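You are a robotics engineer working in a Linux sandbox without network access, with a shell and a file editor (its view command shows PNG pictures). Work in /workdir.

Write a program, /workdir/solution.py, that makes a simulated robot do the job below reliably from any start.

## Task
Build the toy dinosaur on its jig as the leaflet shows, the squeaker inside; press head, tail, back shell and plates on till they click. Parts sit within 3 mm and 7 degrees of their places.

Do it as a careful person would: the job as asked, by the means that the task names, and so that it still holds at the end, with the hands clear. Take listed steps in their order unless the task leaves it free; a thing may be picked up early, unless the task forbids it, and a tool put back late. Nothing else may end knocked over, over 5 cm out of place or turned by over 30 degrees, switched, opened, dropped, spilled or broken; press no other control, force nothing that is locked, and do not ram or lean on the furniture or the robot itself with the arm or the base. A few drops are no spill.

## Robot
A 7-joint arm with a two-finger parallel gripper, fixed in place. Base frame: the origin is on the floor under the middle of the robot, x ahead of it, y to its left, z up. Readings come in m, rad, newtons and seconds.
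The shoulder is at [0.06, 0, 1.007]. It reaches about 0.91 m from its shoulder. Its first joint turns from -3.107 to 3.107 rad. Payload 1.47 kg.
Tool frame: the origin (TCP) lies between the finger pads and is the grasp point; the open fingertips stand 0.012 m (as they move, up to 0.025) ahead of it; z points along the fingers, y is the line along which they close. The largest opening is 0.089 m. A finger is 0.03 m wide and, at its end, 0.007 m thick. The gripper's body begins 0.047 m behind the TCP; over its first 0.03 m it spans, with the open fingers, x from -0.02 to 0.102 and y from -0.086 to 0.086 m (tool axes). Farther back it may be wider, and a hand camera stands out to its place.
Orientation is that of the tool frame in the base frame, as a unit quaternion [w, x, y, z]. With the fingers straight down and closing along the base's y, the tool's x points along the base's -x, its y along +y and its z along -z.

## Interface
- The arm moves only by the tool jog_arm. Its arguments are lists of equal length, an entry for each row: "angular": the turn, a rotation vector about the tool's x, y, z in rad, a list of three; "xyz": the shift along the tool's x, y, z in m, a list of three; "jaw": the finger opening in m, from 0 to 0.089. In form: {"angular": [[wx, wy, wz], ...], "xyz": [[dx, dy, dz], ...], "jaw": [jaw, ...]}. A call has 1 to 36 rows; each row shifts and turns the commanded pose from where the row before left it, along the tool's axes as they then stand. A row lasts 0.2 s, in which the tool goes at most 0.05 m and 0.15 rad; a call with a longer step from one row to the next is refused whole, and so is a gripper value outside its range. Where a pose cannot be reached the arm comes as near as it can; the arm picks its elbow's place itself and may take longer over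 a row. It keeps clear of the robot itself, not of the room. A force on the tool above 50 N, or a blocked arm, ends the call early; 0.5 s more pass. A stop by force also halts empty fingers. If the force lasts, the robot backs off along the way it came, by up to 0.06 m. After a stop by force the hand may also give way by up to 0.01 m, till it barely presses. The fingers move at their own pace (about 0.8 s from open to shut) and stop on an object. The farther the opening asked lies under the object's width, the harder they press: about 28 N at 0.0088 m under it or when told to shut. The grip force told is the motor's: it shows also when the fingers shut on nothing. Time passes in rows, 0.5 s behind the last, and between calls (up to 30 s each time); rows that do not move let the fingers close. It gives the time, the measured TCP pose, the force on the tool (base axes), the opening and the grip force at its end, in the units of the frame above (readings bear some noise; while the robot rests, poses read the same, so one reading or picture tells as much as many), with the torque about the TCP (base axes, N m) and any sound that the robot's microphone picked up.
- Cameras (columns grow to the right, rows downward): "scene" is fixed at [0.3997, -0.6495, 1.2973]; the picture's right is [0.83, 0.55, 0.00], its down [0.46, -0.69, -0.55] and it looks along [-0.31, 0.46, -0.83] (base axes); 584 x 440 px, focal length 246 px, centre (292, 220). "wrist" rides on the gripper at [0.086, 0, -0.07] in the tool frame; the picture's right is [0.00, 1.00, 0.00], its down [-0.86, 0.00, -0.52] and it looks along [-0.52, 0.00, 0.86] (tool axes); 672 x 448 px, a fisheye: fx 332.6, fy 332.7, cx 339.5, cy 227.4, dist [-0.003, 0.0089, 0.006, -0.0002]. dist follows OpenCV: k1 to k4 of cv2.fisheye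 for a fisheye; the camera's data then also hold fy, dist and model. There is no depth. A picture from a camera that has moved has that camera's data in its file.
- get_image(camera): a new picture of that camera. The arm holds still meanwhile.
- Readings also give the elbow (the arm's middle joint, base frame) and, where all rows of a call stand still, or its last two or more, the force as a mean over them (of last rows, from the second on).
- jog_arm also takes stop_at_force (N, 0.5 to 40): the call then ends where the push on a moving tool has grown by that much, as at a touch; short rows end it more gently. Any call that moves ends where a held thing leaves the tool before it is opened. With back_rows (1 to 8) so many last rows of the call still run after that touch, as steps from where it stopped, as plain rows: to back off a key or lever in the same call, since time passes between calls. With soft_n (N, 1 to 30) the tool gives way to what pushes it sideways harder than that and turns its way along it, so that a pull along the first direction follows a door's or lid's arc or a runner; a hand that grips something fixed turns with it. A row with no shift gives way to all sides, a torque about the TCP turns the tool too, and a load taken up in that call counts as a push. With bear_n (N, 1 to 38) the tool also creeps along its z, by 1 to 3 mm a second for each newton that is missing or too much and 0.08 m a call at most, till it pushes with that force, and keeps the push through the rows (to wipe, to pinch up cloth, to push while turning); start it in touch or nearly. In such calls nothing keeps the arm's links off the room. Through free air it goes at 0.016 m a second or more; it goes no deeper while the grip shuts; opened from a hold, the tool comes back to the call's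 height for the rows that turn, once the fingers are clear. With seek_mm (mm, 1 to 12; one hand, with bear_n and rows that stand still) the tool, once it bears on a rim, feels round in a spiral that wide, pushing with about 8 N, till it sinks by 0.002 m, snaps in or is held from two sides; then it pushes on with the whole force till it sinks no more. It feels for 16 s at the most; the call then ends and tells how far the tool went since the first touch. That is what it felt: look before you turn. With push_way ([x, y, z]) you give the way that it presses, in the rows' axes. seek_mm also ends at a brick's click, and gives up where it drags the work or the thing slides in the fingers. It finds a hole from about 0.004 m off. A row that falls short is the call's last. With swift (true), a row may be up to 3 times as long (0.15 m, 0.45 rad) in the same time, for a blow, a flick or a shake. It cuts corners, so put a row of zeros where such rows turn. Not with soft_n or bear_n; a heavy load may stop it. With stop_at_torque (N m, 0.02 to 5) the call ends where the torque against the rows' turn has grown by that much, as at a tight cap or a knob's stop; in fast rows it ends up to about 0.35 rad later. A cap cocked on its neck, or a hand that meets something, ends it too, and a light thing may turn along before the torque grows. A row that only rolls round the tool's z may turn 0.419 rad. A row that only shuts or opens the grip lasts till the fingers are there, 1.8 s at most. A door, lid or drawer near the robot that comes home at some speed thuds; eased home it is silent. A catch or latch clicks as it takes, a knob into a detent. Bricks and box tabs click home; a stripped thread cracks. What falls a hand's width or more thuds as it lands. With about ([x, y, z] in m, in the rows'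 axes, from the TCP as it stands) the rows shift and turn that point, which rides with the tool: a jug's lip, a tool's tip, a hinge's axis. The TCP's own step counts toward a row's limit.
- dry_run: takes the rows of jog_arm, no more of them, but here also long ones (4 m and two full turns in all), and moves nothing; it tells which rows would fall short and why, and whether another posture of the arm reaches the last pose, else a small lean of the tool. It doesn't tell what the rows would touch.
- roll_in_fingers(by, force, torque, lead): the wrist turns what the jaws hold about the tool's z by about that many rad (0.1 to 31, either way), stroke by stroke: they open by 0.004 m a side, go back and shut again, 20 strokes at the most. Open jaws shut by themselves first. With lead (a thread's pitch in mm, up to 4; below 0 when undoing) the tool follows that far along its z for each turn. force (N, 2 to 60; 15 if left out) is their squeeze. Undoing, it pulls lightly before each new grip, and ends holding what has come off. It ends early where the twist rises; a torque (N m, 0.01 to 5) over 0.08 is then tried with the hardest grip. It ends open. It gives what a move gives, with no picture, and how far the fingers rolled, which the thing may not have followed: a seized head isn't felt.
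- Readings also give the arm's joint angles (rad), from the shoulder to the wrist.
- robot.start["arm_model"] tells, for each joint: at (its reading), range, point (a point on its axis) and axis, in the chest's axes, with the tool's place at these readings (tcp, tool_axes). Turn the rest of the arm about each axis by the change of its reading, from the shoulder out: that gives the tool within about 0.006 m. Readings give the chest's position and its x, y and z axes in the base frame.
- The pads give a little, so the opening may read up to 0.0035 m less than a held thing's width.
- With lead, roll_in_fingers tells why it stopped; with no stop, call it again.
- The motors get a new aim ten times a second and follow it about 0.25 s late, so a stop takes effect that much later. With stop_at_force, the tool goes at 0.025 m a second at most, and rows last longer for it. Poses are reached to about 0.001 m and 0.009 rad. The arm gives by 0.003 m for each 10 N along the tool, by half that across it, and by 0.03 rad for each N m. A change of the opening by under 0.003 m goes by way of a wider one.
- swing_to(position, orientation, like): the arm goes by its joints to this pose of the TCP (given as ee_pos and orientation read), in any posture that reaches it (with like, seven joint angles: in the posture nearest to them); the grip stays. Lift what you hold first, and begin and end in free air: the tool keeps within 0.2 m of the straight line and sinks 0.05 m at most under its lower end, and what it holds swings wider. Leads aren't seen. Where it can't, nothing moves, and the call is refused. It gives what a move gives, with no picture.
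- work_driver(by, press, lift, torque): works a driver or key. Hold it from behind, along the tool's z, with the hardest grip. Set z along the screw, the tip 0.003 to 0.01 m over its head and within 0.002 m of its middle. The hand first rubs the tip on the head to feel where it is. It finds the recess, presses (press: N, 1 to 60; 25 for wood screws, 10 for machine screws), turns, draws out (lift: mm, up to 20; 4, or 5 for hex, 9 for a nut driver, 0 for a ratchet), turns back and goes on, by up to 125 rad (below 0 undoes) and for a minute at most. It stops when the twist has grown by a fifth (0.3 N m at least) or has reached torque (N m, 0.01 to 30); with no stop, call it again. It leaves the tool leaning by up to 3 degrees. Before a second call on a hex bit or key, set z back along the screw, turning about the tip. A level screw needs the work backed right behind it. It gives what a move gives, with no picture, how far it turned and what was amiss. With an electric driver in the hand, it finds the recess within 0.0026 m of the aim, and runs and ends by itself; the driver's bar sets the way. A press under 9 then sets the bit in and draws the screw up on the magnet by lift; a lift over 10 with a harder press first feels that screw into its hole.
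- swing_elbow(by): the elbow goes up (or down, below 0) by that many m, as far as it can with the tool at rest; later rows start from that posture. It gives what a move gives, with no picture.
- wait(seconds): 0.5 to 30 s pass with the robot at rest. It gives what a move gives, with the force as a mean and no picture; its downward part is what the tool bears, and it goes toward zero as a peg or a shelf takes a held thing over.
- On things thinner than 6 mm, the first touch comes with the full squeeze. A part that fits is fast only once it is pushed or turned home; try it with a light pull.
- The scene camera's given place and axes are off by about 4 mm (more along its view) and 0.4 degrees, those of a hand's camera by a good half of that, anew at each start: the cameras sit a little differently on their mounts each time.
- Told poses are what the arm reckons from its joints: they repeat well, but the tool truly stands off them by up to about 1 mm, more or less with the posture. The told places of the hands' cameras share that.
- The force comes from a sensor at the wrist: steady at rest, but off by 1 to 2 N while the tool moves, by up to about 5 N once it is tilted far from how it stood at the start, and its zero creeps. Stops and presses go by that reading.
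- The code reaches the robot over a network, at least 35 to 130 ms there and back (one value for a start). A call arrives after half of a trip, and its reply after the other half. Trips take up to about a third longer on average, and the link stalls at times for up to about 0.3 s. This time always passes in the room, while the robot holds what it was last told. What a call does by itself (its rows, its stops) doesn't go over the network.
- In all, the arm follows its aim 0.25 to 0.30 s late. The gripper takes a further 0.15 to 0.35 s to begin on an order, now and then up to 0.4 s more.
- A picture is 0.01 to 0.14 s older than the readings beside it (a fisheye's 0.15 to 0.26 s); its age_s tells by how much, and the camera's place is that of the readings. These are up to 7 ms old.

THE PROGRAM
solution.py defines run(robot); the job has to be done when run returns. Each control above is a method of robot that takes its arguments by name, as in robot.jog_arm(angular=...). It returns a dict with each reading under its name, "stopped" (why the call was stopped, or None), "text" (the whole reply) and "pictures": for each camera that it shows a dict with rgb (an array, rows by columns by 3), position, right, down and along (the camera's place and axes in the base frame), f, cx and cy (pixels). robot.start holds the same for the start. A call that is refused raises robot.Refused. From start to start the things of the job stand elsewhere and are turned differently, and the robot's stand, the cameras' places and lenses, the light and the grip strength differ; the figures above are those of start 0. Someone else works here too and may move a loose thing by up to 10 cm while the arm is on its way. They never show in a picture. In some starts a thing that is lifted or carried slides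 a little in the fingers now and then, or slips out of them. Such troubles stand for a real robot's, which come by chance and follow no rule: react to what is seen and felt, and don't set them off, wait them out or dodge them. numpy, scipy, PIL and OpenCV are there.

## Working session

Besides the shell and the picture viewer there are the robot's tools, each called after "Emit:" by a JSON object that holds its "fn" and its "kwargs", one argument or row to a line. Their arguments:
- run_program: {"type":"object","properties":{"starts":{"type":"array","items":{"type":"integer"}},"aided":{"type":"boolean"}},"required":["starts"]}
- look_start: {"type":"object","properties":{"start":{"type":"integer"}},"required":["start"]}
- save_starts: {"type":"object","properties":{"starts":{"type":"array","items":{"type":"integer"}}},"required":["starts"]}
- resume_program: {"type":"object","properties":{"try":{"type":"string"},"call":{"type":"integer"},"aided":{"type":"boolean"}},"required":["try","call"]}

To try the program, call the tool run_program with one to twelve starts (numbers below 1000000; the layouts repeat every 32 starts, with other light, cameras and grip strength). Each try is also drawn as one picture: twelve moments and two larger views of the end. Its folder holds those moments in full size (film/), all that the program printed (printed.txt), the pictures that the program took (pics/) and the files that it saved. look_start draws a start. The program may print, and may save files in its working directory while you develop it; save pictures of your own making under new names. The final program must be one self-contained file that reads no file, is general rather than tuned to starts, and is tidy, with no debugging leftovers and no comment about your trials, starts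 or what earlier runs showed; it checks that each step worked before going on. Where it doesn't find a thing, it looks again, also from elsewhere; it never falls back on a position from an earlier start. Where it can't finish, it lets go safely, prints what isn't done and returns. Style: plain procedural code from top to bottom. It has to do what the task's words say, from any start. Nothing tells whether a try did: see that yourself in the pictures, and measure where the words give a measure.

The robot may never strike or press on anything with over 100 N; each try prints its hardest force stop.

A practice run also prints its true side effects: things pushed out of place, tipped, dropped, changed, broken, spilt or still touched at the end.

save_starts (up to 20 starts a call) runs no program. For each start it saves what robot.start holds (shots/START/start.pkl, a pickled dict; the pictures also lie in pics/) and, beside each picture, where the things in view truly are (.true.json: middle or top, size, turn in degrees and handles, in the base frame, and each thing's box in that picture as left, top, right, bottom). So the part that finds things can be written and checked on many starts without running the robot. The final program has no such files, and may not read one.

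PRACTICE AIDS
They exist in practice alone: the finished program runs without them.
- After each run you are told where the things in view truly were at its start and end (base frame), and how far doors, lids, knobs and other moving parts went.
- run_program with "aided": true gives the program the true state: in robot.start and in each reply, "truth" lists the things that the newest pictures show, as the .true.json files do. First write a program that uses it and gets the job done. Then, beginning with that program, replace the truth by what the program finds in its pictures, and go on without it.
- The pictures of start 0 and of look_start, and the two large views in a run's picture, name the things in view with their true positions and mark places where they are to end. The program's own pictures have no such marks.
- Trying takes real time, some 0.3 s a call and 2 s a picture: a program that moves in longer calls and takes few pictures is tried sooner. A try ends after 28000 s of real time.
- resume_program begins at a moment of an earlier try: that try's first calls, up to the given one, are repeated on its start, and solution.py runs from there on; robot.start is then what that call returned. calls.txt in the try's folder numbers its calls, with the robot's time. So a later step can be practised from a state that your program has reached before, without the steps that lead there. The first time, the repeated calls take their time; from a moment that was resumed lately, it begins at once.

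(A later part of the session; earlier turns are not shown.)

```bash
cd /workdir && cat src/0_head.py src/z_run.py
```

```text
"""Builds the toy dinosaur on its jig: legs, belly shell, squeaker, head, tail, back shell and five plates.

Everything is found with the wrist camera, by fitting the parts' shapes to the edges in its pictures. Each part is
gripped in a way that suits both where it lies and where it goes, is measured again in the hand, is set in by feel,
and is checked by sight (and by its click) before the next one is fetched.
"""
import cv2
import numpy as np
from scipy import ndimage
from scipy.spatial import ConvexHull, cKDTree
from scipy.spatial.transform import Rotation

MM = 0.001
UP = np.array([0.0, 0.0, 1.0])

# The toy, in mm. On the jig and on the shells x points to the head.
LEG_SPOTS = ((34.4, 15.7), (34.4, -15.7), (-34.4, 19.2), (-34.4, -19.2))
POST_X = 36.3
# The places in the leaflet's order: the step, the part, what bears it, and its x, y, z and turn (degrees) on that.
PLACES = ([(0, "leg", "jig", x, y, 14.4, 0) for x, y in LEG_SPOTS]
          + [(1, "belly", "jig", 0, 0, 32.9, 0), (2, "squeaker", "belly", 0, 0, 22, 0), (3, "head", "belly", POST_X, 0, 22, 0),
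             (3, "tail", "belly", -POST_X, 0, 22, 180), (4, "back", "belly", 0, 0, 31, 0)]
          + [(5, size + " plate", "back", x, 0, z, 0) for size, x, z in (
              ("small", -44.3, 28.7), ("medium", -23.1, 32), ("large", 0, 32.8), ("medium", 23.1, 32), ("small", 44.3, 28.7))])
COVERED_BY = {"leg": "belly", "belly": "back", "squeaker": "back", "head": "back", "tail": "back"}
RAIL_Y = 58.2
RAIL_SLOTS = (("medium plate", -76.1, 5.45), ("small plate", -38.05, 4.45), ("large plate", 0, 6.45),
              ("small plate", 38.05, 4.45), ("medium plate", 76.1, 5.45))
FLAT_TOPS = {"jig": [(95, 55, 0, 14)], "tray": [(148, 88, 0, 4)], "board": [(100, 85, 0, 6), (95.2, 11.1, RAIL_Y, 18)]}
# What tells one end from the other (red arrow, hole, orange top): its place and radius, and how it shows.
MARKS = {"jig": ((75.6, 0, 14.1), 6, "warmth"), "belly": ((22.0, 0, 22.2), 5.5, "warmth"),
         "leg": ((0, 0, 28), 7.5, "darkness"), "squeaker": ((0, 0, 25), 12, "warmth")}
MARK_CONTRAST = 0.25
USUAL_MAT = np.array([-0.23, -0.13, 4.86])
PLATES = ("small plate", "medium plate", "large plate")
PLATE_EDGE = 76.5
ROUND = ("leg", "squeaker")
ON_POSTS = ("head", "tail")
TWO_WAY = PLATES + ("back",)
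# A small part also fits inside a big one's outline, so the big ones get a start.
SIZE_BONUS = {"back": 0.2, "head": 0.1, "tail": 0.09}
CLICKING = PLATES + ON_POSTS + ("back",)
# For each part: how far above its seat it meets the socket, how near to its seat it is surely in, and the height on
# its axis at which fingertips press on it (mm).
SOCKETS = {"leg": (6, 3.2, 28), "belly": (10, 4.5, 27), "squeaker": (5, 2.5, 25), "head": (14, 12, 15), "tail": (14, 12, 15),
           "back": (8, 3.8, 42.3), "small plate": (11, 6.5, 29), "medium plate": (11, 6.5, 36), "large plate": (11, 6.5, 43)}
# Where a part meets a rim, it is tried this far aside (mm, along and across the camera's line).
FEELERS = ((0, 0), (1.3, 0), (-1.3, 0), (0, 1.3), (0, -1.3), (2.5, 0), (-2.5, 0), (1.5, 2), (-1.5, 2), (-1.5, -2), (1.5, -2))
PARTS_BY_COLOUR = {"teal": ("back", "head", "tail", "leg"), "red": PLATES, "black": ("squeaker",), "cream": ("belly",)}

# Grips: a cost, the closing line's turn about the part's z and x (degrees), the x and z of the pinch, the width there,
# and how far the fingertips may reach past the pinch, the best first (mm).
GRIPS = {
    "leg": [(0, 0, 0, 0, 20, 22.5, (8, 5, 3)), (4, 0, 90, 0, 14, 28, (5,)), (4, 0, 180, 0, 8, 23.8, (6, 4))],
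    "squeaker": [(0, 0, 0, 0, 18, 25.8, (6, 4.5, 3)), (4, 0, 90, 0, 12.5, 25, (5,)), (4, 0, 180, 0, 7, 25.8, (6, 4))],
    "belly": [(0, 0, 0, 0, 33, 58.6, (9, 6, 3))] + [(4, 0, roll, 0, 29, 60, (7, 4)) for roll in (-20, -10, 10, 20)],
    "back": [(0, 0, 0, 0, 14, 59, (6, 4, 2))] + [(4, 0, roll, 0, 13, 60, (5, 3)) for roll in (-14, -8, 8, 14)],
    "head": [(0, 0, 0, 0, 11, 18.3, (5, 3, 1.5)), (3.5, 0, 0, 53, 14, 27, (9, 6, 3))]
            + [(4, 0, roll, 53, 14, 27.4, (6, 3)) for roll in (-20, -10, 10, 20)],
    "tail": [(0, 0, 0, 0, 11, 18.6, (5, 3, 1.5)), (3.5, 0, 0, 42, 8, 15, (5, 3))]
            + [(4, 0, roll, 42, 8, 15.2, (3, 1.5)) for roll in (-10, 10)] + [(4, spin, 0, 0, 11, 18.8, (5, 3)) for spin in (-20, 20)],
    "small plate": [(0, 0, 0, 0, 17.6, 10, (5, 3.6, 2.5)), (2.5, 90, 0, 0, 17.6, 15.8, (4, 2.5)), (6, 0, 90, 0, 14.5, 29, (3,))],
    "medium plate": [(0, 0, 0, 0, 20.4, 10, (7, 5, 3)), (2.5, 90, 0, 0, 20.4, 19.2, (4, 2.5)), (6, 0, 90, 0, 18, 36, (3,))],
    "large plate": [(0, 0, 0, 0, 23.2, 10, (9, 6, 3)), (2.5, 90, 0, 0, 23.2, 22.2, (4, 2.5)), (6, 0, 90, 0, 21.5, 43, (3,))],
}
# Where along its x (mm) a long part that has rolled over is gripped; at the first of these it is rolled back.
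WAISTS = {"head": (22, 53), "tail": (30, 45), "belly": (0, 33, -33), "back": (0, 33, -33)}
ROLL_STROKE = 0.023
# Where the fingers can't follow a part all the way in, they may let go higher: heights (mm) and their costs.
LET_GO = {"head": ((4.5, 0),), "tail": ((4.5, 0),), "leg": ((0, 0), (2, 1)), "squeaker": ((0, 0), (2, 1)),
          **{plate: ((0, 0), (2, 0.6), (4, 1.4)) for plate in PLATES}}
LET_GO_ON_TABLE = ((0, 0), (5, 3), (12, 6))

# What the big things look like from above: a colour between an outer and an inner oblong (half sizes and y, in mm).
FOOTPRINTS = {"leaflet": [("pale", (208, 15, 15), (0, 0, 0)), ("mat", (235, 22, -5), (214, 50, 46))],
              "tray": [("yellow", (154, 94, 0), (142, 82, 0)), ("pale", (135, 75, 0), (0, 0, 0))],
              "board": [("pale", (98, 83, 0), (0, 0, 0)), ("mat", (115, 100, 0), (103, 88, 0))],
              "jig": [("pale", (93, 53, 0), (0, 0, 0)), ("mat", (110, 70, 0), (98, 58, 0))]}

# The robot.
UPPER_ARM, FOREARM, WRIST_OFFSET, HAND_LENGTH = 0.2977, 0.3512, 0.076, 0.247
UPPER_ARM_BEND, FOREARM_BEND = 0.1773, 0.2225
SHOULDER_HEIGHT = 0.267
WIDE_OPEN = 0.089
SEEN_BOXES = 6
HAND_SLACK = np.array([0, 0] + [3] * 10) * MM
FLOOR_SLACK = np.array([-0.4, 0] + [3] * 10) * MM
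MOUNT_DOUBT = np.array([0.004, 0.004, 0.005, 0.008, 0.008, 0.008])
VIEW_DOUBT = np.array([0.3, 0.3, 1.2]) * MM

# Maps of the room.
CELL, MAP_CELLS = 0.005, 520
TRAVEL_HEIGHT = 0.06

MOST_FAILURES, MOST_MOVES = 8, 70

state = {}




# ---------------------------------------------------------------- the job

def set_up(robot):
    note(robot.start)
    picture = robot.start["pictures"]["wrist"]
    state.update(robot=robot, jaw=WIDE_OPEN, mount_fix=np.eye(4), mat=mat_colour(picture["rgb"]), calibrated=False,
                 shapes=build_shapes(), things=[], held=None, last_seen=None, last_views=[], lost_at=None, upset=False,
                 arm={name: np.array(value) for name, value in robot.start["arm_model"].items()},
                 chest=np.array(robot.start["chest position"]), mount=inverse(state["tool"]) @ told_camera(picture))
    state["shoulder"] = state["chest"] + state["arm"]["point"][0]
    state["table_height"] = state["shoulder"][2] - SHOULDER_HEIGHT
    state["places"] = [{"step": step, "kind": kind, "on": bearer, "offset": flat_pose(x * MM, y * MM, z * MM, np.radians(yaw)),
                        "part": None, "failures": 0} for step, kind, bearer, x, y, z, yaw in PLACES]


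def survey():
    """Finds the table, what stands on it and which way the jig points, and corrects the camera on the jig."""
    for _ in range(3):
        views = first_look()
        if not views:
            break
        find_big_things(views)
        near = []
        for tilts in ((0,), (0,), (0,), (0.6, -0.4, 0.35)) if things("jig") else ():
            near += filter(None, [look_at(things("jig")[0]["T"][:3, 3], near, 0.22, tilts)])
        if len(near) > 1 and calibrate(near):
            for view in views + near:
                view["open"] = open_pixels(view)
            jig = things("jig")[0]
            jig["T"] = right_way_round("jig", jig["T"], near)[0]
            for thing in things("tray", "board", "leaflet"):
                thing["T"] = fit_flat(thing["kind"], thing["T"], views)[0]
            find_parts(views, state["table"][:3, 3], 0.72, False)
            return True
        state["mount_fix"] = np.eye(4)
    return False


def searches(kind):
    """Ever wider ways to look for a part that isn't where it was; each turn of the loop does one."""
    set_jaw(WIDE_OPEN)
    yield find_parts(overview(travel), state["table"][:3, 3], 0.72, False)
    for x, y in ((0, 0.07), (0.09, 0.03), (0, -0.07), (-0.09, -0.03)):
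        yield inspect(carry(things("jig")[0]["T"], [x, y, 0.025]), kind, 0.1)
    depth, width = state["table_size"] - 0.13
    for x in np.linspace(-depth, depth, 3):
        for y in np.linspace(-width, width, 5):
            yield inspect(carry(state["table"], [x, y, 0.015]), kind, 0.17)


def promise(thing, kind):
    """How much a loose thing is worth going to for a part of this kind; one that lies on the jig comes first."""
    near_jig = thing["quality"] > 0.6 and over_jig(middle_of(thing))
    return (thing["likeness"].get(kind, 0) + (thing["kind"] == kind) * (0.3 + 0.8 * near_jig) + 0.1 * (thing is state["last_seen"])
            + (0.2 if thing["sure"] else -0.1 * thing["looks"]) - 0.25 * thing["failures"])


def find(kind):
    """A loose part of this kind, just seen from close by; None if there is none to be found."""
    wider, least, colour = searches(kind), 0.55, state["shapes"][kind]["colour"]
    for _ in range(70):
        if state["lost_at"] is not None:
            point, state["lost_at"] = state["lost_at"], None
            inspect(point, kind, 0.16)
            state["last_seen"] = None
        likely = [thing for thing in loose(*PARTS_BY_COLOUR[colour]) if not thing["sure"] and thing["looks"] == 0
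                  or thing["kind"] == kind and (thing["looks"] < 2 or thing["fitted"] and thing["quality"] > least)]
        if not likely:
            if next(wider, False) is False:
                if least == 0:
                    break
                least = 0
            continue
        part = max(likely, key=lambda thing: promise(thing, kind))
        if part is state["last_seen"] and part["kind"] == kind and (part["sure"] or part["looks"] > 1):
            return part
        point, known = middle_of(part), part["sure"] or not part["fitted"] and part["quality"] > 0.55
        part["fitted"] = False
        seen = inspect(point, kind)
        if seen is None or np.linalg.norm(middle_of(seen) - point) > 0.03:
            part["looks"] += 1
            state["lost_at"] = point if known else None
    return None


def bearers_of(place):
    """What a place is on, with the parts already built beside it."""
    beside = [other["part"] for other in state["places"] if other["on"] == place["on"] and other["part"] and other is not place]
    return [thing for thing in toy() if thing["kind"] == place["on"]] + beside


def goal_of(place):
    return bearers_of(place)[0]["T"] @ place["offset"]


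def filled(*kinds):
    return [place for place in state["places"] if place["part"] and (not kinds or place["kind"] in kinds)]


def all_clicked():
    return state["clicks"] >= len(filled(*CLICKING))


def look_over(point, bearers, screens):
    """Two pictures of a point on the toy. The toy's pose is corrected by what they show of the bearers."""
    set_jaw(WIDE_OPEN)
    views = []
    for _ in range(2):
        views += filter(None, [look_at(point, views, 0.18)])
    motion = locate(bearers, views, screens)
    for thing in toy() if motion is not None else ():
        thing["T"] = motion @ thing["T"]
    return views


def colour_shown(shape, T, views, screens):
    """The share of a part's outline that has the part's colour just inside it."""
    inside = [np.zeros(1)]
    for view in views:
        line = contour(shape, T, view, screens)
        inside.append(sample(view["maps"][shape["colour"]], line["uv"] - 3 * line["normal"])[line["outline"]])
    return np.concatenate(inside).mean()


def sits(part, place, views):
    """How a part sits: "home", "near" enough to be pressed home, or "away". Its pose is brought up to date."""
    kind, shape, goal = part["kind"], part["shape"], goal_of(place)
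    screens, swing, found = members(thing for thing in toy() if thing is not part), 0.002 / shape["radius"], []
    for high in (0, 3, 7):
        start = shifted(goal, UP * high * MM)
        motion, quality = fit([(shape, start)], views, [0.002] * 3 + [swing] * 3, widths=(5, 3, 2, 1.5, 1, 1), screens=screens)
        found.append((quality - 0.01 * high, motion @ start))
    quality, T = max(found, key=lambda match: match[0])
    off = (carry(T, shape["middle"]) - carry(goal, shape["middle"])) / MM
    askew = lean(inverse(goal) @ T) if kind in ROUND else np.linalg.norm(turn_vector(inverse(goal) @ T))
    slack = 2 if kind in CLICKING else 1
    if (quality < 0.45 or np.linalg.norm(off[:2]) > 2.5 * slack or abs(off[2]) > 9 or askew > 0.2 * slack
            or colour_shown(shape, T, views, screens) < 0.3 or kind in MARKS and mark_seen(kind, T, views) < -0.5 and not part["built"]):
        return "away"
    part["T"] = flat_pose(*T[:3, 3], heading(T))
    return "home" if np.linalg.norm(off) < 2.3 and askew < 0.09 else "near"


def check(place):
    """Looks at a part in its place and presses it where it isn't home. One that is elsewhere counts as loose again."""
    part = place["part"]
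    for presses in range(3):
        verdict = sits(part, place, look_over(middle_of(part), bearers_of(place), members([part])))
        if verdict == "home" or verdict == "near" and part["kind"] in CLICKING and all_clicked():
            return
        if verdict == "away" and presses:
            break
        if verdict == "near" and presses < 2:
            press(part)
    place.update(part=None, failures=place["failures"] + 1)
    part.update(built=False, sure=False, fitted=False, looks=0)
    state["lost_at"] = middle_of(part)


def occupy(place, part):
    """Counts a part as built in, presses it till it clicks and checks it. Parts that rode along on it keep their places."""
    place["part"], part["built"] = part, True
    for rider in filled():
        if rider["step"] > place["step"] and things(rider["on"]):
            rider["part"]["T"] = goal_of(rider)
    if part["kind"] in CLICKING and not all_clicked():
        press(part)
    check(place)


def look_over_toy():
    jig, top = things("jig")[0], max(thing["T"][2, 3] for thing in toy())
    return look_over(np.append(jig["T"][:2, 3], top + 0.015), [jig], [])


def after_fall(kind):
    """Looks whether a part has fallen onto the toy, or even into its place."""
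    views = look_over_toy()
    for place in [place for place in state["places"] if place["kind"] == kind and place["part"] is None]:
        part = new_thing(kind, goal_of(place))
        if sits(part, place, views) != "away":
            state["things"].append(part)
            state["lost_at"] = None
            return occupy(place, part)
    if any(part["kind"] == kind and part["sure"] and over_jig(middle_of(part))
           for part in find_parts(views, middle_of(things("jig")[0]), 0.13, True, kind)):
        state["lost_at"] = None


def review(step):
    """Checks all that can be seen of the toy as far as it is built, since one part may have disturbed another."""
    views, state["upset"] = look_over_toy(), False
    for place in filled():
        if place["step"] <= step and not filled(COVERED_BY.get(place["kind"])) and sits(place["part"], place, views) != "home":
            check(place)
    for place in filled(*CLICKING)[::-1]:
        if place["step"] == step and not all_clicked():
            press(place["part"])


def fill(places):
    """Makes one move toward filling one of these places, which all take the same kind of part."""
    part = find(places[0]["kind"])
    if part and state["upset"] and not on_toy(part):
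        return review(places[0]["step"])
    stroke = part and part["kind"] in ON_POSTS and abs(roll_of(part["T"])) > 0.8 and part["stops"][-3:] != ("roll",) * 3 and plan_roll(part)
    if stroke:
        places[0]["failures"] += 0.25
        return roll_over(part, stroke)
    plan = part and plan_step(part, [goal_of(place) for place in places])
    state.update(last_seen=None, clicks=min(state["clicks"], len(filled(*CLICKING))))
    if not plan:
        places[0]["failures"] += 1 if part else MOST_FAILURES
        if part:
            part["failures"] += 1
            state["things"] = things(but=[thing for thing in loose() if over_jig(middle_of(thing)) and thing is not part])
        return
    place = min(places, key=lambda place: np.linalg.norm(goal_of(place)[:3, 3] - plan["place"]["goal"][:3, 3]))
    state["upset"] = on_toy(part)
    if not (pick_up(part, plan["grip"], plan["pick"]) and deliver(part, plan["place"], plan.get("bearers", bearers_of(place)))):
        place["failures"] += 1
        part["failures"] += 1
        if state["held"]:
            state["upset"] = True
            if not give_up(part):
                after_fall(part["kind"])
    elif "stop" in plan:
        place["failures"] += 0.25
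        part.update(stops=part["stops"] + (plan["stop"],), failures=-1, looks=0)
    else:
        occupy(place, part)


def build():
    """Fills the places in the leaflet's order. The toy is reviewed after each step of several parts."""
    for _ in range(MOST_MOVES):
        empty = [place for place in state["places"] if place["part"] is None]
        if not empty or empty[0]["failures"] >= MOST_FAILURES:
            return
        fill([place for place in empty if place is empty[0] or place["kind"] == empty[0]["kind"] == "leg"])
        places = [place for place in state["places"] if place["step"] == empty[0]["step"]]
        if (len(places) > 1 or state["upset"]) and all(place["part"] for place in places):
            review(empty[0]["step"])


def run(robot):
    set_up(robot)
    if not survey():
        print("Not done: the jig was not found.")
        return
    build()
    set_jaw(WIDE_OPEN)
    travel(*overlook(bearing(state["tool"][:3, 3]), 0.5))
    missing = [place["kind"] for place in state["places"] if place["part"] is None]
    if missing:
        print("Not done, not in place:", ", ".join(missing))
    elif not all_clicked():
        print("All parts are in place, but not every click was heard.")
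    else:
        print("The dinosaur is built.")
```

```bash
cd /workdir && cat src/j_handle.py src/i_plan.py
```

```text
# ---------------------------------------------------------------- handling a part

def holding():
    return state["gap"] > 3 * MM


def has_stayed(part):
    """Whether a last picture from above still shows the part where it was seen; its pose is refined by that."""
    view, screens, doubt = take_view(), members(things("board", "tray") + toy()), [0.001] * 3 + [0.02] * 3
    shown = contour(part["shape"], part["T"], view, screens)["length"] > 40
    if shown and part["failures"] < 2 and fit(members([part]), [view], doubt, screens=screens)[1] < 0.4:
        return False
    part["T"] = fit(members([part]), state["last_views"] + [view], doubt, widths=(2, 1.5, 1, 1), screens=screens)[0] @ part["T"]
    return True


def come_down(tool, opening):
    """Lowers the open fingers round a part; for a grip near the floor they feel for that. Returns the pose reached."""
    slide(shifted(tool, UP * (state["tool"][2, 3] - tool[2, 3])))
    room = floor_room(tool, opening)
    if slide(shifted(tool, UP * 4 * MM), stride=0.005, stop_at_force=5)["stopped"]:
        return None
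    if room < 2.5 * MM and push_down(6 * MM + room, 3):
        error = floor_room(state["tool"], opening)
        if error > 3 * MM:
            return None
        tool = shifted(tool, UP * error)
        slide(tool, rest=1)
    elif slide(tool, stride=0.002, rest=1, stop_at_force=4)["stopped"] and state["tool"][2, 3] > tool[2, 3] + 2.5 * MM:
        return None
    return tool


def pick_up(part, grip, pick):
    """Grips a part and lifts it. Tells whether the hand holds it."""
    set_jaw(pick["opening"])
    before = middle_of(part)
    if not travel(pick["above"], pick["joints"]) or not has_stayed(part):
        return False
    tool = come_down(shifted(pick["tool"], middle_of(part) - before), pick["opening"])
    if tool is not None:
        set_jaw(0)
        if abs(state["gap"] - grip["width"]) < max(2.5 * MM, 0.1 * grip["width"]):
            aside = (carry(inverse(state["tool"]) @ tool, grip["pinch"]) - grip["pinch"]) * [1, 0, 1]
            state["held"], part["in_hand"], part["pinch"] = part, shifted(grip["in_hand"], aside), grip["pinch"]
        else:
            set_jaw(max(pick["opening"], state["gap"] + 6 * MM))
    slide(shifted(state["tool"], UP * 0.02), stride=0.008)
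    slide(shifted(state["tool"], UP * (pick["above"][2, 3] - state["tool"][2, 3])))
    return state["held"] is not None and holding()


def measure_in_hand(part, view, screens):
    """Finds the held part between the fingers, also where it has slid or swung."""
    T, across, pinch = state["tool"] @ part["in_hand"], state["tool"][:3, 1], carry(state["tool"], part["pinch"])
    level = unit(np.cross(UP, across))
    axes = np.column_stack([level, across, np.cross(level, across)])
    down, best = axes[:, 2] * -np.sign(axes[2, 2]), (0.3, T)
    edgewise = part["kind"] in PLATES and abs(T[:3, 1] @ across) < 0.5
    twists = (-0.24, -0.12, 0.12, 0.24) if edgewise or part["kind"] in ON_POSTS else ()
    swings = (-0.6, -0.45, -0.3, -0.15, 0.15, 0.3, 0.45, 0.6)
    rounds = ([(0, slid, 0, 0) for slid in (0, 3, 6, 9, 12)],
              [(0, slid, 0, 0) for slid in (-4, -8)] + [(aside, slid, 0, 0) for aside in (-8, -4, 4, 8) for slid in (0, 4, 8)]
              + [(0, slid, 0, twisted) for slid in (0, 4) for twisted in twists],
              [(0, slid, swung, 0) for slid in (0, 5, 10) for swung in swings],
              [(0, 0, swung, twisted) for swung in swings[2:6] for twisted in twists])
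    for guessed in rounds:
        for aside, slid, swung, twisted in guessed:
            R = turn(swung * across + twisted * T[:3, 1 if edgewise else 2])
            start = pose(pinch + (aside * level + slid * down) * MM, R) @ pose(-pinch) @ T
            odd = bool(aside or swung or twisted)
            moved = odd or slid != 0
            doubt = np.array([0.0008 + 0.001 * odd, 0.0004, 0.001 + 0.001 * moved, 0.008, 0.015 + 0.04 * moved, 0.015])
            if edgewise or twisted:
                doubt[[1, 3, 5]] += 0.0005, 0.04, 0.04
            motion, quality = fit([(part["shape"], start)], [view], doubt, axes, (5, 3, 2, 1.5, 1, 1), screens)
            placed = carry(start @ inverse(T), pinch)
            strain = max(0, np.linalg.norm(carry(motion, placed) - placed) / MM - 1.5)
            best = max(best, (quality - 0.05 * moved - 0.05 * odd - 0.08 * strain, motion @ start), key=lambda found: found[0])
        if best[0] > 0.48:
            break
    part["in_hand"] = inverse(state["tool"]) @ best[1]
    return best[0]


def locate(group, views, screens):
    """How far things that are joined stand off from where they were taken to be; None if the views don't show them."""
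    others = members(thing for thing in toy() if not any(thing is other for other in group))
    for widths, doubt in (((5, 3, 2, 1.5, 1, 1), 0.001), ((16, 11, 7, 5, 3, 2, 1.5, 1, 1), 0.008)):
        motion, quality = fit(members(group), views, [doubt, doubt, 0.0006, 0.001, 0.001, 10 * doubt], widths=widths, screens=others + screens)
        if quality > 0.5:
            return motion
    return None


def aim(part, goal, bearers):
    """Measures the held part and its goal in one picture. Returns the goal as seen; None if it isn't there."""
    view = take_view()
    if not holding():
        return None
    measure_in_hand(part, view, members(bearers))
    motion = locate(bearers, [view], [(part["shape"], state["tool"] @ part["in_hand"])]) if bearers else np.eye(4)
    return None if motion is None else motion @ goal


def short_of(part, goal):
    """How far the held part is above its goal."""
    return (state["tool"] @ part["in_hand"])[2, 3] - goal[2, 3]


def hover(part, goal, height, aside=(0, 0)):
    """Brings the part over its goal, or a little aside (mm along and across the camera's line). Tells whether it was free to go."""
    across = unit(state["tool"][:3, 1] * [1, 1, 0])
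    T = shifted(goal, UP * height + (aside[0] * np.cross(across, UP) + aside[1] * across) * MM) @ inverse(part["in_hand"])
    if slide(T, stride=0.005, rest=1, stop_at_force=5)["stopped"]:
        slide(shifted(state["tool"], UP * 8 * MM), stride=0.004)
        return False
    return True


def push_in(part, goal, clicks):
    """Lowers the held part from just over its socket. Tells whether it went in. A head or tail is only started on its post."""
    inside, before = SOCKETS[part["kind"]][1] * MM, state["clicks"]
    if part["kind"] in ON_POSTS:
        push_down(short_of(part, goal) - LET_GO[part["kind"]][0][0] * MM, 4)
        return short_of(part, goal) < inside
    for force in (3, 5, 8):
        if not push_down(short_of(part, goal) + 9 * MM, force) or not holding():
            return False
        short = short_of(part, goal)
        if state["clicks"] > before:
            return True
        if short < 1.2 * MM and not clicks or force > 3 and short > inside:
            break
    return short < inside


def set_in(part, goal, seen, bearers):
    """Sets the held part into its socket, feeling round where it meets the rim. Returns its pose there, or None."""
    entry, clicks = SOCKETS[part["kind"]][0] * MM, part["kind"] in CLICKING and bearers[0]["kind"] != "board"
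    blocked = 0
    for aside in FEELERS:
        blocked += not hover(part, seen, entry + 6 * MM)
        seen = aim(part, goal, bearers)
        if seen is None or blocked > 2:
            break
        if hover(part, seen, entry + 4 * MM, aside) and push_in(part, seen, clicks):
            return seen
        slide(shifted(state["tool"], UP * max(0, entry + 6 * MM - short_of(part, seen))), stride=0.004)
    return None


def let_go(part, T, opening, away):
    """Opens the fingers and draws the hand away, out of reach of the part."""
    set_jaw(max(opening, state["gap"] + 4.5 * MM))
    state["held"], part["T"], part["sure"], part["fitted"] = None, T, False, False
    slide(shifted(state["tool"], away), stride=0.008)
    rise()


def deliver(part, place, bearers):
    """Carries the held part to where it goes, sets it there and lets go. Tells whether all that went well."""
    seen = aim(part, place["goal"], bearers) if travel(place["above"], place["joints"]) and holding() else None
    if seen is None:
        return False
    hover(part, seen, short_of(part, seen))
    if bearers:
        seen = set_in(part, place["goal"], seen, bearers)
    elif hover(part, seen, 16 * MM):
        push_down(short_of(part, seen) + 12 * MM, 2.5)
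    if seen is None or not holding():
        return False
    let_go(part, seen, place["opening"], UP * 0.02 if bearers else -0.03 * state["tool"][:3, 2])
    return True


def give_up(part):
    """Frees the hand after a move that went wrong: it sets the part down (and returns True), or notes where it fell."""
    if holding():
        rise()
        measure_in_hand(part, take_view(), [])
        spot, grip = free_spots(part)[0], {"in_hand": part["in_hand"], "width": state["gap"]}
        for R in (np.eye(3), part["T"][:3, :3], (state["tool"] @ part["in_hand"])[:3, :3]):
            place = holding() and plan_place(part, grip, set_down(part, R, spot), site(spot, part, True), state["joints"], 20)
            if place and deliver(part, place, []):
                return True
    if holding() and push_down(0.2, 3):
        let_go(part, state["tool"] @ part["in_hand"], 0, UP * 0.02)
        return True
    part["T"] = state["tool"] @ part["in_hand"]
    state.update(held=None, things=things(but=[part]), lost_at=np.append(middle_of(part)[:2], state["table_height"] + 0.015))
    slide(shifted(state["tool"], UP * 0.02))
    rise()
    return False


def roll_over(part, stance):
    """Rolls a part along under the shut fingertips."""
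    set_jaw(0)
    if travel(stance["above"], stance["joints"]):
        slide(shifted(stance["tool"], UP * 6 * MM), stride=0.005, stop_at_force=4)
        if push_down(12 * MM, 3):
            slide(shifted(state["tool"], stance["stroke"]), stride=0.0012, bear_n=4)
        rise()
    part.update(sure=False, fitted=False, looks=0, stops=part["stops"] + ("roll",))
    state["last_seen"] = None


def press(part):
    """Presses a part home with the shut fingertips, harder each time, till it clicks."""
    stance, before = plan_press(part), state["clicks"]
    set_jaw(0)
    if stance and travel(stance["above"], stance["joints"]):
        slide(shifted(stance["tool"], UP * 12 * MM), stride=0.005, stop_at_force=4)
        for force in (3, 6, 9, 12, 16)[:5 if part["kind"] in ON_POSTS + ("back",) else 2]:
            if not push_down(state["tool"][2, 3] - stance["tool"][2, 3] + 9 * MM, force) or state["clicks"] != before:
                break
        rise()


# ---------------------------------------------------------------- choosing a grip that suits both ends of a move

def clears_own_part(shape, grip):
    """Whether a held part touches the hand with the pads alone."""
    distances = box_distances(carry(grip["in_hand"], shape["skin"][::2]), hand_boxes(grip["width"] + 3 * MM))
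    return distances[0].min() > 0 and distances[1:].min() > 2 * MM


def waist(part, x, half):
    """The points of a part's surface (in its own frame) that lie within half of x along it, all in mm."""
    skin = part["shape"]["skin"] / MM
    return skin[np.abs(skin[:, 0] - x) < half]


def level_grips(part):
    """Grips as in GRIPS, straight across a long part that has rolled over."""
    roll, found = roll_of(part["T"]), []
    for x in WAISTS.get(part["kind"], ()) if abs(roll) > 0.4 else ():
        points = waist(part, x, 6)
        found.append((5, 0, -np.degrees(roll), x, (points[:, 2].min() + points[:, 2].max()) / 2,
                      np.ptp(points @ [0, np.cos(roll), -np.sin(roll)]), (9, 5, 3)))
    return found


def grips_for(part):
    """All ways to hold a part, the best first. Each gives the part's pose in the tool's frame."""
    kind, found = part["kind"], []
    for cost, spin, roll, x, z, width, depths in GRIPS[kind] + level_grips(part):
        for flip in (0,) if kind in ROUND + TWO_WAY and not roll else (0, 180):
            for tilt in range(-90, 91, 15):
                axes = Rotation.from_euler("XZY", [roll, spin + flip, tilt], degrees=True).as_matrix() @ downward(0)
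                for rank, depth in enumerate(depths):
                    for side in (0, 3, -3, 5.5, -5.5, 8, -8, 10, -10, 12, -12):
                        pinch = np.array([side * MM, 0, tip_reach(width * MM) - depth * MM])
                        found.append({"in_hand": pose(pinch - axes.T @ [x * MM, 0, z * MM], axes.T), "width": width * MM, "pinch": pinch,
                                      "style": cost, "cost": cost + 0.7 * (tilt / 45) ** 2 + 0.5 * rank + 1.5 * (side / 12) ** 2})
    return sorted(found, key=lambda grip: grip["cost"])


def alike_poses(kind, T):
    """The poses in which a part is the same as in this one."""
    if kind in ROUND and lean(T) > 0.05:
        T = pose(T[:3, 3], np.column_stack([np.cross(unit(np.cross(UP, T[:3, 2])), T[:3, 2]), unit(np.cross(UP, T[:3, 2])), T[:3, 2]]))
    count = 24 if kind in ROUND else 2 if kind in TWO_WAY else 1
    return [T @ flat_pose(0, 0, 0, 2 * np.pi * k / count) for k in range(count)]


def site(point, part, held):
    """What the hand and the arm have to keep clear of when they work on a part at a point."""
    return {"cloud": surroundings(point, [part]), "sky": skyline([part] * held), "low_sky": skyline([part], least=0.015),
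            "free": not held and not on_toy(part)}


def stance(T, width, margins, least, where, load, dearest):
    """The best way for the arm to come straight down to a tool pose, with the widest opening that has room there."""
    slant = np.arccos(-T[2, 2].clip(-1, 1))
    options = sorted(postures(T), key=posture_cost) if slant < 1.6 and dearest > 0 and floor_room(T, width) > least else []
    if not options or 0.8 * slant ** 2 + posture_cost(options[0]) > dearest:
        return None
    shut, rooms = clearance(T, width, where["cloud"]), []
    for margin, cost in margins if shut > least else ():
        room = min(clearance(shifted(T, lift * UP), width + 2 * margin, where["cloud"]) for lift in (0, 0.012, 0.035))
        if room > least:
            rooms.append((cost + 3 * ramp(-min(room, shut), -least - 0.004, -least) ** 2, margin))
        if room > least + 0.004:
            break
    for posture in options if rooms else ():
        cost, margin = min(rooms)
        arm = arm_cloud(T, posture["elbow"], posture["wrist"])
        lift = 0.003 - headroom(where["sky"], np.vstack([hand_cloud(width + 2 * margin), load]), T, posture["elbow"], posture["wrist"])
        if lift < 0.18 and np.all(arm[:, 2] > where["low_sky"][map_cells(arm)]):
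            above = nearest_posture(shifted(T, lift * UP), posture["joints"])
            if above and np.abs(above["joints"] - posture["joints"]).max() < 0.5 + 3 * lift:
                cost += 0.8 * slant ** 2 + max(posture_cost(posture), posture_cost(above)) + 5 * max(0, lift - 0.08)
                return {"tool": T, "above": shifted(T, lift * UP), "joints": above["joints"], "opening": width + 2 * margin, "cost": cost}
    return None


def best_stance(tools, joints, dearest, *details):
    best = None
    for T in sorted(tools, key=lambda T: abs(wrap(heading(T) - bearing(T[:3, 3])))):
        found = stance(T, *details, dearest)
        if found and found["cost"] + 0.05 * np.abs(found["joints"] - joints).max() < dearest:
            best = dict(found, cost=found["cost"] + 0.05 * np.abs(found["joints"] - joints).max())
            dearest = best["cost"] - 0.15
            if dearest < 0.05:
                break
    return best


def plan_pick(part, grip, where, dearest):
    """The best stance for picking a part up. One that is free to turn also comes into line between pads that are askew."""
    margins, up, best = ((7 * MM, 0), (4.5 * MM, 0.5), (3 * MM, 1.5)), part["T"][2, :3], None
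    askew = [(0, [(0, 0, 0)], margins)]
    if part["kind"] in PLATES and floor_under(part["T"][None, :3, 3])[0] < part["T"][2, 3] + 5 * MM:
        if lean(part["T"]) < 0.2 and grip["style"] == 0:
            askew += [(2.5, [(0, 0, 0.25), (0, 0, -0.25)], margins[:1]),
                      (5, [(roll, 0, yaw) for roll in (0.2, -0.2) for yaw in (0.25, -0.25)], margins[:1])]
        elif lean(part["T"]) > 1:
            askew += [(cost, [up * yaw, -up * yaw], margins[:1]) for cost, yaw in ((3, 0.2), (7, 0.4))]
    elif part["kind"] in WAISTS and where["free"]:
        askew += [(cost, [up * yaw, -up * yaw], ((margin * MM, 0),)) for cost, yaw, margin in ((6, 0.3, 10), (9, 0.55, 14.5))]
    pinch = pose(carry(inverse(grip["in_hand"]), grip["pinch"]))
    for cost, turns, margins in askew:
        tools = [part["T"] @ pinch @ pose(R=turn(by)) @ inverse(part["T"] @ pinch) @ T @ inverse(grip["in_hand"])
                 for T in alike_poses(part["kind"], part["T"]) for by in turns]
        found = best_stance(tools, state["joints"], dearest - cost, grip["width"], margins, 0.8 * MM, where, np.zeros((0, 3)))
        if found:
            dearest = found["cost"] + cost
            best = dict(found, cost=dearest)
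    return best


def plan_place(part, grip, goals, where, joints, dearest):
    """The best stance for setting a part that is held so at one of the goals."""
    load, best = carry(grip["in_hand"], part["shape"]["skin"][::4]), None
    in_socket = carry(goals[0], part["shape"]["skin"])[:, 2].min() > state["table_height"] + 5 * MM
    for high, cost in LET_GO.get(part["kind"], ((0, 0),)) if in_socket else LET_GO_ON_TABLE:
        tools = [shifted(T, UP * high * MM) @ inverse(grip["in_hand"]) for goal in goals for T in alike_poses(part["kind"], goal)]
        found = best_stance(tools, joints, dearest - cost, grip["width"], ((4 * MM, 0), (2 * MM, 0.3)), -0.3 * MM, where, load)
        if found:
            dearest = found["cost"] + cost
            best = dict(found, cost=dearest, goal=shifted(found["tool"] @ grip["in_hand"], -UP * high * MM))
    return best


def plan_move(part, goals, dearest, picks, styles=np.inf):
    """The cheapest grip with which the part can be both picked up and set at one of the goals; None if there is none.

    picks keeps the stances for picking the part up from one call to the next.
    """
    source, target, best = site(middle_of(part), part, False), site(goals[0][:3, 3], part, True), None
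    for number, grip in enumerate(grips_for(part)):
        left = dearest - grip["cost"]
        if left < 0.3:
            break
        if grip["style"] <= styles:
            if number not in picks:
                picks[number] = clears_own_part(part["shape"], grip) and plan_pick(part, grip, source, 14)
            pick = picks[number]
            place = pick and plan_place(part, grip, goals, target, pick["joints"], left - pick["cost"])
            if place:
                dearest = grip["cost"] + pick["cost"] + place["cost"]
                best = {"grip": grip, "pick": pick, "place": place, "cost": dearest}
    return best


def free_spots(part):
    """Three places on the table in easy reach, with room round them, to set a part down; the best first."""
    heights, grid = skyline([part], least=0.015) - state["table_height"], map_points(z=state["table_height"])
    room, elbow_room = (cv2.distanceTransform(free.astype(np.uint8), cv2.DIST_L2, 5) * CELL
                        for free in ((heights < 0.016) & on_table(grid), heights < 0.15))
    out, spots = np.linalg.norm((grid - state["shoulder"])[..., :2], axis=2), []
    liking = (np.minimum(room - part["shape"]["radius"], 0.08) + 0.3 * np.minimum(elbow_room, 0.2) - 0.2 * np.abs(out - 0.48)
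              - 0.6 * (np.abs(out - 0.52) - 0.1).clip(0) - 0.03 * np.linalg.norm(grid - middle_of(part), axis=2) - (room < 0.03))
    for _ in range(3):
        spots.append(grid.reshape(-1, 3)[liking.argmax()])
        liking[np.linalg.norm(grid - spots[-1], axis=2) < 0.14] = -9
    return spots


def set_down(part, R, spot):
    """The poses in which a part that is turned by R rests on a spot, facing all ways."""
    return [resting(part["shape"], turn(UP * yaw) @ R, spot, spot[2]) for yaw in np.radians(np.arange(0, 360, 30))]


def stopovers(part, spot):
    """Ways to put a part down so as to grip it anew: a name, what is then left to pay, the poses, and what bears it."""
    kind, shape, found = part["kind"], part["shape"], []
    for board in things("board") if kind in PLATES else ():
        for slot in (board["T"] @ pose(np.array([x, RAIL_Y, 8]) * MM) for fits, x, _ in RAIL_SLOTS if fits == kind):
            if not any(np.linalg.norm((middle_of(other) - slot[:3, 3])[:2]) < 0.015 for other in things(*PLATES)):
                found.append(("slot", 4 + 100 * max(0, np.linalg.norm((slot[:3, 3] - state["shoulder"])[:2]) - 0.69), [slot], [board]))
    found.append(("upright", 14 if kind in PLATES else 3.5, set_down(part, np.eye(3), spot)[:1 if kind in ROUND else 12], []))
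    lying = [("lying", 7 if kind in ROUND else 12, turn([0, -np.pi / 2, 0]) @ turn(UP * np.pi / 2))] if kind in ROUND + PLATES else []
    for name, left, R in lying + ([("edge", 6, turn([0, np.radians(-PLATE_EDGE), 0]))] if kind in PLATES else []):
        found.append((name, left, [resting(shape, turn(UP * (bearing(spot) + aside)) @ R, spot, spot[2]) for aside in (0, -0.6, 0.6)], []))
    if kind in ("belly", "back") and abs(roll_of(part["T"])) > 0.4:
        for left, tipped in ((5, (0, 0.5, 0)), (7, (0, 0.9, 0)), (8, (0.5, 0, 0))):
            found.append(("tipped", left, set_down(part, turn(tipped), spot) + set_down(part, turn(np.negative(tipped)), spot), []))
    yaws = bearing(spot) - heading(part["T"]) + np.array([0, -0.5, 0.5, np.pi, np.pi - 0.5, np.pi + 0.5])
    return found + [("as it is", 16, [resting(shape, turn(UP * yaw) @ part["T"][:3, :3], spot, spot[2]) for yaw in yaws], [])]


def plan_roll(part):
    """A stance and a level stroke with which the shut fingertips roll a head or a tail back toward its foot."""
    T, skin = part["T"], skin_of(part)
    points = carry(T, waist(part, WAISTS[part["kind"]][0], 7) * MM)
    top, where = np.append(points.mean(0)[:2], points[:, 2].max()), site(middle_of(part), part, False)
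    others = cKDTree(where["cloud"][where["cloud"][:, 2] > skin[:, 2].min() + 2.5 * MM, :3])
    across = unit(np.cross(UP, T[:3, 0]))
    for way in (way for way in (across, -across) if way @ T[:3, 2] < 0.35 and where["free"]):
        rolled = np.vstack([skin + far * way for far in (0.01, 0.02)])
        if np.ptp(floor_under(rolled)) > 0 or others.query(rolled, distance_upper_bound=3 * MM)[0].min() < 1:
            continue
        for tilt in (0, 0.35, -0.35):
            for R in (turn(way * tilt) @ downward(np.arctan2(way[1], way[0]) + yaw) for yaw in (0, np.pi)):
                tool = pose(top - 11 * MM * way - R[:, 2] * (tip_reach(0) + 7 * MM * abs(tilt)), R)
                stances = [stance(shifted(tool, far * way), 0, ((0, 0),), 2 * MM, where, np.zeros((0, 3)), 3) for far in (0, ROLL_STROKE)]
                if all(stances):
                    return dict(stances[0], stroke=ROLL_STROKE * way)
    return None


def plan_step(part, goals):
    """The next move for a part: straight to a goal or to a stopover, where that is too hard or the part lies on the toy."""
    picks = {}
    best = None if on_toy(part) else plan_move(part, goals, 16, picks, styles=3)
    for rank, spot in enumerate(free_spots(part)):
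        for name, left, poses, bearers in stopovers(part, spot) if not best or best["cost"] > (18 if rank else 4.5) else ():
            left += 8 * part["stops"].count(name) + rank + 30 * (name == "as it is" and np.linalg.norm(spot - middle_of(part)) < 0.07)
            move = plan_move(part, poses, (best["cost"] if best else 45) - left, picks)
            if move:
                best = dict(move, cost=move["cost"] + left, bearers=bearers, stop=name)
    return best


def plan_press(part):
    """A stance for pressing on a part's top with the shut fingertips."""
    top, where = part["T"] @ pose(UP * SOCKETS[part["kind"]][2] * MM), site(middle_of(part), part, False)
    for tilt in (0, 0.3):
        for side in (0, 5, -5, 9, -9):
            tip = np.array([side * MM, 3 * MM * (part["kind"] in PLATES), tip_reach(0) - abs(tilt) * (15 - side) * MM])
            turns = [turn(UP * (heading(top) + yaw)) @ turn([0, -tilt, 0]) @ downward(0) for yaw in np.radians(np.arange(0, 360, 30))]
            found = best_stance([pose(top[:3, 3] - R @ tip, R) for R in turns], state["joints"], 2.5, 0, ((0, 0),), 0, where, np.zeros((0, 3)))
            if found:
                return found
    return None
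```

```bash
cd /workdir && cat dev/trace.py dev/drop.py dev/cfg.py; ls runs | tail -30; df -h . | tail -1; free -m
```

```text
# dev tracing
import pickle, time
cv2.setNumThreads(1)
np.set_printoptions(precision=1,suppress=True,linewidth=220)
KIND={'figure jig':'jig','cream belly shell':'belly','dinosaur leg':'leg','black squeaker':'squeaker','dinosaur head':'head','dinosaur tail':'tail','teal back shell':'back','small red back plate':'small plate','medium red back plate':'medium plate','large red back plate':'large plate','white parts board':'board','tray of dinosaur shells':'tray','dinosaur leaflet':'leaflet'}
LOG={'views':[],'n':0,'t':0,'calls':-1}; TF=open('trace.txt','w')
def say(*a): print(f"{LOG['t']:.0f}s c{LOG['calls']} v{len(LOG['views'])}",*a,file=TF,flush=True)
def brief(t): return None if not t else f"{t['kind']} {middle_of(t)*1000} q{t['quality']:.2f} L{np.degrees(lean(t['T'])):.0f}{' r%.0f'%np.degrees(roll_of(t['T'])) if t['kind'] in WAISTS and lean(t['T'])>0.2 else ''} h{np.degrees(heading(t['T'])):.0f}{'' if t['sure'] else ' UNSURE'}"
def slim(): return [{k:v for k,v in t.items() if k not in('shape','views')} for t in state['things']]
def wrapf(name,after=None,before=None):
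    f=globals()[name]
    def g(*a,**k):
        pre=before(*a,**k) if before else None
        r=f(*a,**k)
        if after:
            m=after(r,pre,*a,**k)
            if m is not None: say(name,m)
        return r
    globals()[name]=g
def _n(r,pre,reply):
    LOG['t']=reply.get('time_s',LOG['t']); LOG['calls']+=1; LOG['last']=dict(LOG.get('last',{}),**{k:v for k,v in reply.items() if k!='pictures'})
    if reply.get('heard'): say('HEARD',reply['heard'])
    if reply.get('stopped') and 'changed by as much' not in reply['stopped']: say('STOPPED',reply['stopped'][:150])
wrapf('note',_n)
def _v(r,pre,picture,tool,gap):
    r['n']=len(LOG['views'])
    LOG['views'].append({'picture':dict(picture,rgb=cv2.imencode('.png',picture['rgb'])[1]),'tool':tool,'gap':gap,'joints':state['joints'],'things':slim(),'mount_fix':state['mount_fix'],'truth':LOG['last'].get('truth')})
wrapf('make_view',_v)
def tdiff(t):
    tr=[x for x in (LOG['last'].get('truth') or []) if t and np.linalg.norm(middle_of(t)-x['centre'])<0.02 and KIND[x['name']] not in FOOTPRINTS]
    x=min(tr,key=lambda x:np.linalg.norm(middle_of(t)-x['centre']),default=None)
    return '' if x is None else f" truth {KIND[x['name']] if KIND[x['name']]!=t['kind'] else ''}{(middle_of(t)-x['centre'])*1000} L{x['tilt']}"
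wrapf('calibrate',lambda r,p,v:f"{r} {brief(things('jig')[0])} mount {state['mount_fix'][:3,3]*1000}")
wrapf('inspect',lambda r,p,point,colour,reach=0.07:f"{colour.split()[0]} {point*1000} r{reach} -> {brief(r)} views {len(state['last_views'])}{tdiff(r)}")
def desc(p):
    if not p: return 'NONE'
    g=p['grip']; tl=lambda T:np.degrees(np.arccos(-T[2,2].clip(-1,1)))
    return f"{'STAGE-'+p['stop'].replace(' ','')+' ' if 'stop' in p else ''}c{p['cost']:.1f}(p{p['pick']['cost']:.1f} q{p['place']['cost']:.1f}) y{g['style']} s{g['pinch'][0]*1000:.0f} d{(tip_reach(g['width'])-g['pinch'][2])*1000:.0f} t{tl(p['pick']['tool']):.0f}/{tl(p['place']['tool']):.0f} m{(p['pick']['opening']-g['width'])*500:.0f}"
wrapf('plan_step',lambda r,p,part,goals:part['kind']+' '+desc(r))
wrapf('travel',lambda r,p,T,j:None if r else 'NOROUTE' if LOG['calls']==p else f"FAILED miss {miss(T)*1000:.1f} goal {T[:3,3]*1000} j {j} at {state['joints']}",lambda *a:LOG['calls'])
wrapf('look_at',lambda r,p,point,*a,**k:None if r else f"NO VIEW {point*1000}")
wrapf('has_stayed',lambda r,p,part:None if r and np.linalg.norm(middle_of(part)-p)<0.001 else f"{r} {(middle_of(part)-p)*1000}",lambda part:middle_of(part))
wrapf('come_down',lambda r,p,tool,o:'FAILED at %.1f'%((state['tool'][2,3]-tool[2,3])*1000) if r is None else None if r is tool and miss(tool)<0.001 else f"floor {(r[2,3]-tool[2,3])*1000:.1f} miss {(state['tool'][:3,3]-r[:3,3])*1000}")
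wrapf('pick_up',lambda r,p,part,g,pick:f"{r} gap {LOG.pop('shut',-1):.1f}/{g['width']*1000:.1f}")
def _m(r,pre,part,view,s):
    d=part['in_hand']@inverse(pre); m=carry(pre,part['shape']['middle'])
    LOG['m']=f"hand q{r:.2f} {(carry(d,m)-m)*1000} {np.degrees(turn_vector(d))}"
    T=state['tool']@part['in_hand']; LOG['m']+=tdiff(dict(part,T=T))
wrapf('measure_in_hand',_m,lambda part,v,s:part['in_hand'])
wrapf('aim',lambda r,p,part,goal,b:f"{LOG.get('m')} goal {None if r is None else (r[:3,3]-goal[:3,3])*1000}")
def _p(r,pre,d,f):
    h=state['held']; LOG['push']=LOG.get('push','')+f" {f}N:{(pre-state['tool'][2,3])*1000:.1f}{'' if r else '!'}"
wrapf('push_down',_p,lambda d,f:state['tool'][2,3])
def _s(r,pre,part,goal,seen,b): return f"{'FAILED' if r is None else 'ok'} short {short_of(part,goal if r is None else r)*1000:.1f} F{LOG['last']['force']}{LOG.pop('push','')}"
wrapf('set_in',_s,lambda *a:LOG.pop('push',''))
wrapf('hover',lambda r,p,part,g,h,a=(0,0):None if r else f"BLOCKED h{h*1000:.0f} short {short_of(part,g)*1000-8:.1f} F{LOG['last']['force']}")
wrapf('deliver',lambda r,p,*a:None if r or state['gap']<0.003 else f"FAILED gap {state['gap']*1000:.1f}")
wrapf('give_up',lambda r,p,*a:'set down' if r else f"LOST {p['kind']}",lambda part:part)
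wrapf('press',lambda r,p,part:f"{part['kind']} {state['clicks']>p}{LOG.pop('push','')}",lambda *a:(LOG.pop('push',''),state['clicks'])[1])
wrapf('roll_over',lambda r,p,part,s:f"{LOG.pop('push','')} moved {LOG.pop('slid','')}",lambda *a:LOG.pop('push',''))
wrapf('slide',lambda r,p,T,**k:LOG.update(slid=f"{np.linalg.norm(state['tool'][:3,3]-p)*1000:.0f} F{LOG['last']['force']}") if k.get('bear_n') else None,lambda *a,**k:state['tool'][:3,3])
wrapf('set_jaw',lambda r,p,o:LOG.update(shut=state['gap']*1000) if o==0 else None)
wrapf('colour_shown',lambda r,p,*a:LOG.update(cs=r))
wrapf('sits',lambda r,p,part,place,v:None if r=='away' and not part['built'] else f"{place['kind']} {r}{'' if part['built'] else ' ADOPT'} {(inverse(goal_of(place))@part['T'])[:3,3]*1000} {np.degrees(wrap(heading(part['T'])-heading(goal_of(place)))) if place['kind'] not in ROUND else 0:.1f} cs{LOG.pop('cs',-1):.2f}")
wrapf('locate',lambda r,p,b,v,s:'FAILED '+b[0]['kind'] if r is None else None)
wrapf('overview',lambda r,p,m:'')
wrapf('after_fall',lambda r,p,k:' | '.join(brief(t)+tdiff(t) for t in loose() if over_jig(middle_of(t))) or None)
class TimeUp(Exception): pass
def _limit(*a):
    if LOG['t']>globals().get('LIMIT',1700): raise TimeUp
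wrapf('look_at',None,lambda *a,**k:_limit())
_run=run
def run(robot):
    LOG['start']={k:v for k,v in robot.start.items()}
    try: _run(robot)
    except TimeUp: print('TIME LIMIT')
    finally:
        say('END cpu',time.process_time(),'MB',__import__('resource').getrusage(0).ru_maxrss//1024,[(p['kind'],p['failures']) for p in state['places'] if p['failures']])
        LOG.update(table={k:state.get(k) for k in('table','table_size','walls')}); LOG.pop('last'); pickle.dump(LOG,open('log.pkl','wb'))


# dev: forced drops
JIGS={0: [0.413, -0.193], 1: [0.538, 0.188], 2: [0.463, -0.046], 3: [0.364, 0.293], 4: [0.393, -0.254], 5: [0.432, 0.293], 6: [0.503, -0.046], 7: [0.46, -0.195], 8: [0.529, 0.308], 9: [0.48, 0.312], 10: [0.388, 0.246], 11: [0.407, 0.228], 12: [0.461, -0.143], 13: [0.482, 0.18], 14: [0.461, -0.092], 15: [0.414, 0.232], 16: [0.454, -0.077], 17: [0.492, -0.148], 18: [0.447, 0.077], 19: [0.461, -0.093], 20: [0.524, -0.097], 21: [0.464, 0.178], 22: [0.374, -0.007], 23: [0.422, -0.076], 24: [0.448, 0.276], 25: [0.501, 0.295], 26: [0.431, -0.043], 27: [0.421, -0.055], 28: [0.424, 0.162], 29: [0.53, -0.267], 30: [0.375, -0.073], 31: [0.475, 0.299]}
def layout(): return min(JIGS,key=lambda n:np.linalg.norm(things('jig')[0]['T'][:2,3]-JIGS[n]))
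_deliver=deliver; RNG=[]; DROPPED=[]
def deliver(part,place,bearers):
    if not RNG: RNG.append(np.random.default_rng(SEED+layout())); say('LAYOUT',layout())
    rng=RNG[0]; kind=part['kind'].split()[-1]
    if layout() in DROP_LAYOUTS and DROPPED.count(kind)<DROP_MOST and rng.random()<DROP_P.get(kind,0):
        DROPPED.append(kind); rise()
        stops=route(skyline(but=[part]),carried_cloud(),state['joints'],place['joints'])
        if stops:
            way=np.vstack([np.linspace(a,b,int(np.linalg.norm(arm_at(a)[0][:3,3]-arm_at(b)[0][:3,3])/0.02+np.abs(a-b).sum()/0.1)+2) for a,b in zip([state['joints']]+stops,stops)])
            k=int(np.clip(rng.uniform(0,1.15)*len(way),1,len(way)-1))
            for i in range(0,max(k-3,0),30): jog([arm_at(j)[0] for j in way[i:min(i+30,k-3)]])
            state['jaw']=state['gap']+0.004
            jog([arm_at(j)[0] for j in way[max(k-3,0):k+4]]); jog([state['tool']]*3); set_jaw(0)
            say('FORCED DROP',part['kind'],state['tool'][:3,3]*1000,f'{k}/{len(way)} gap {state["gap"]*1000:.1f}')
    return _deliver(part,place,bearers)

SEED=0; DROP_LAYOUTS=(12,14,19,22,30); DROP_MOST=1; LIMIT=1900
DROP_P={'leg':0.4,'belly':0.7,'squeaker':0.7,'head':0.8,'tail':0.8,'back':0.7,'plate':0.4}
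025_start14
025_start19
025_start22
026_start128
026_start129
026_start130
026_start135
026_start138
026_start143
026_start145
026_start148
026_start149
026_start151
027_start140
027_start142
027_start147
027_start150
028_start172
028_start174
028_start179
029_start161
029_start166
029_start169
029_start171
029_start176
029_start186
029_start187
029_start188
029_start190
029_start191
/dev/vda        252G  9.5G   72G  12% /
               total        used        free      shared  buff/cache   available
Mem:            3984         381        3288          13         570        3603
Swap:              0           0           0
```

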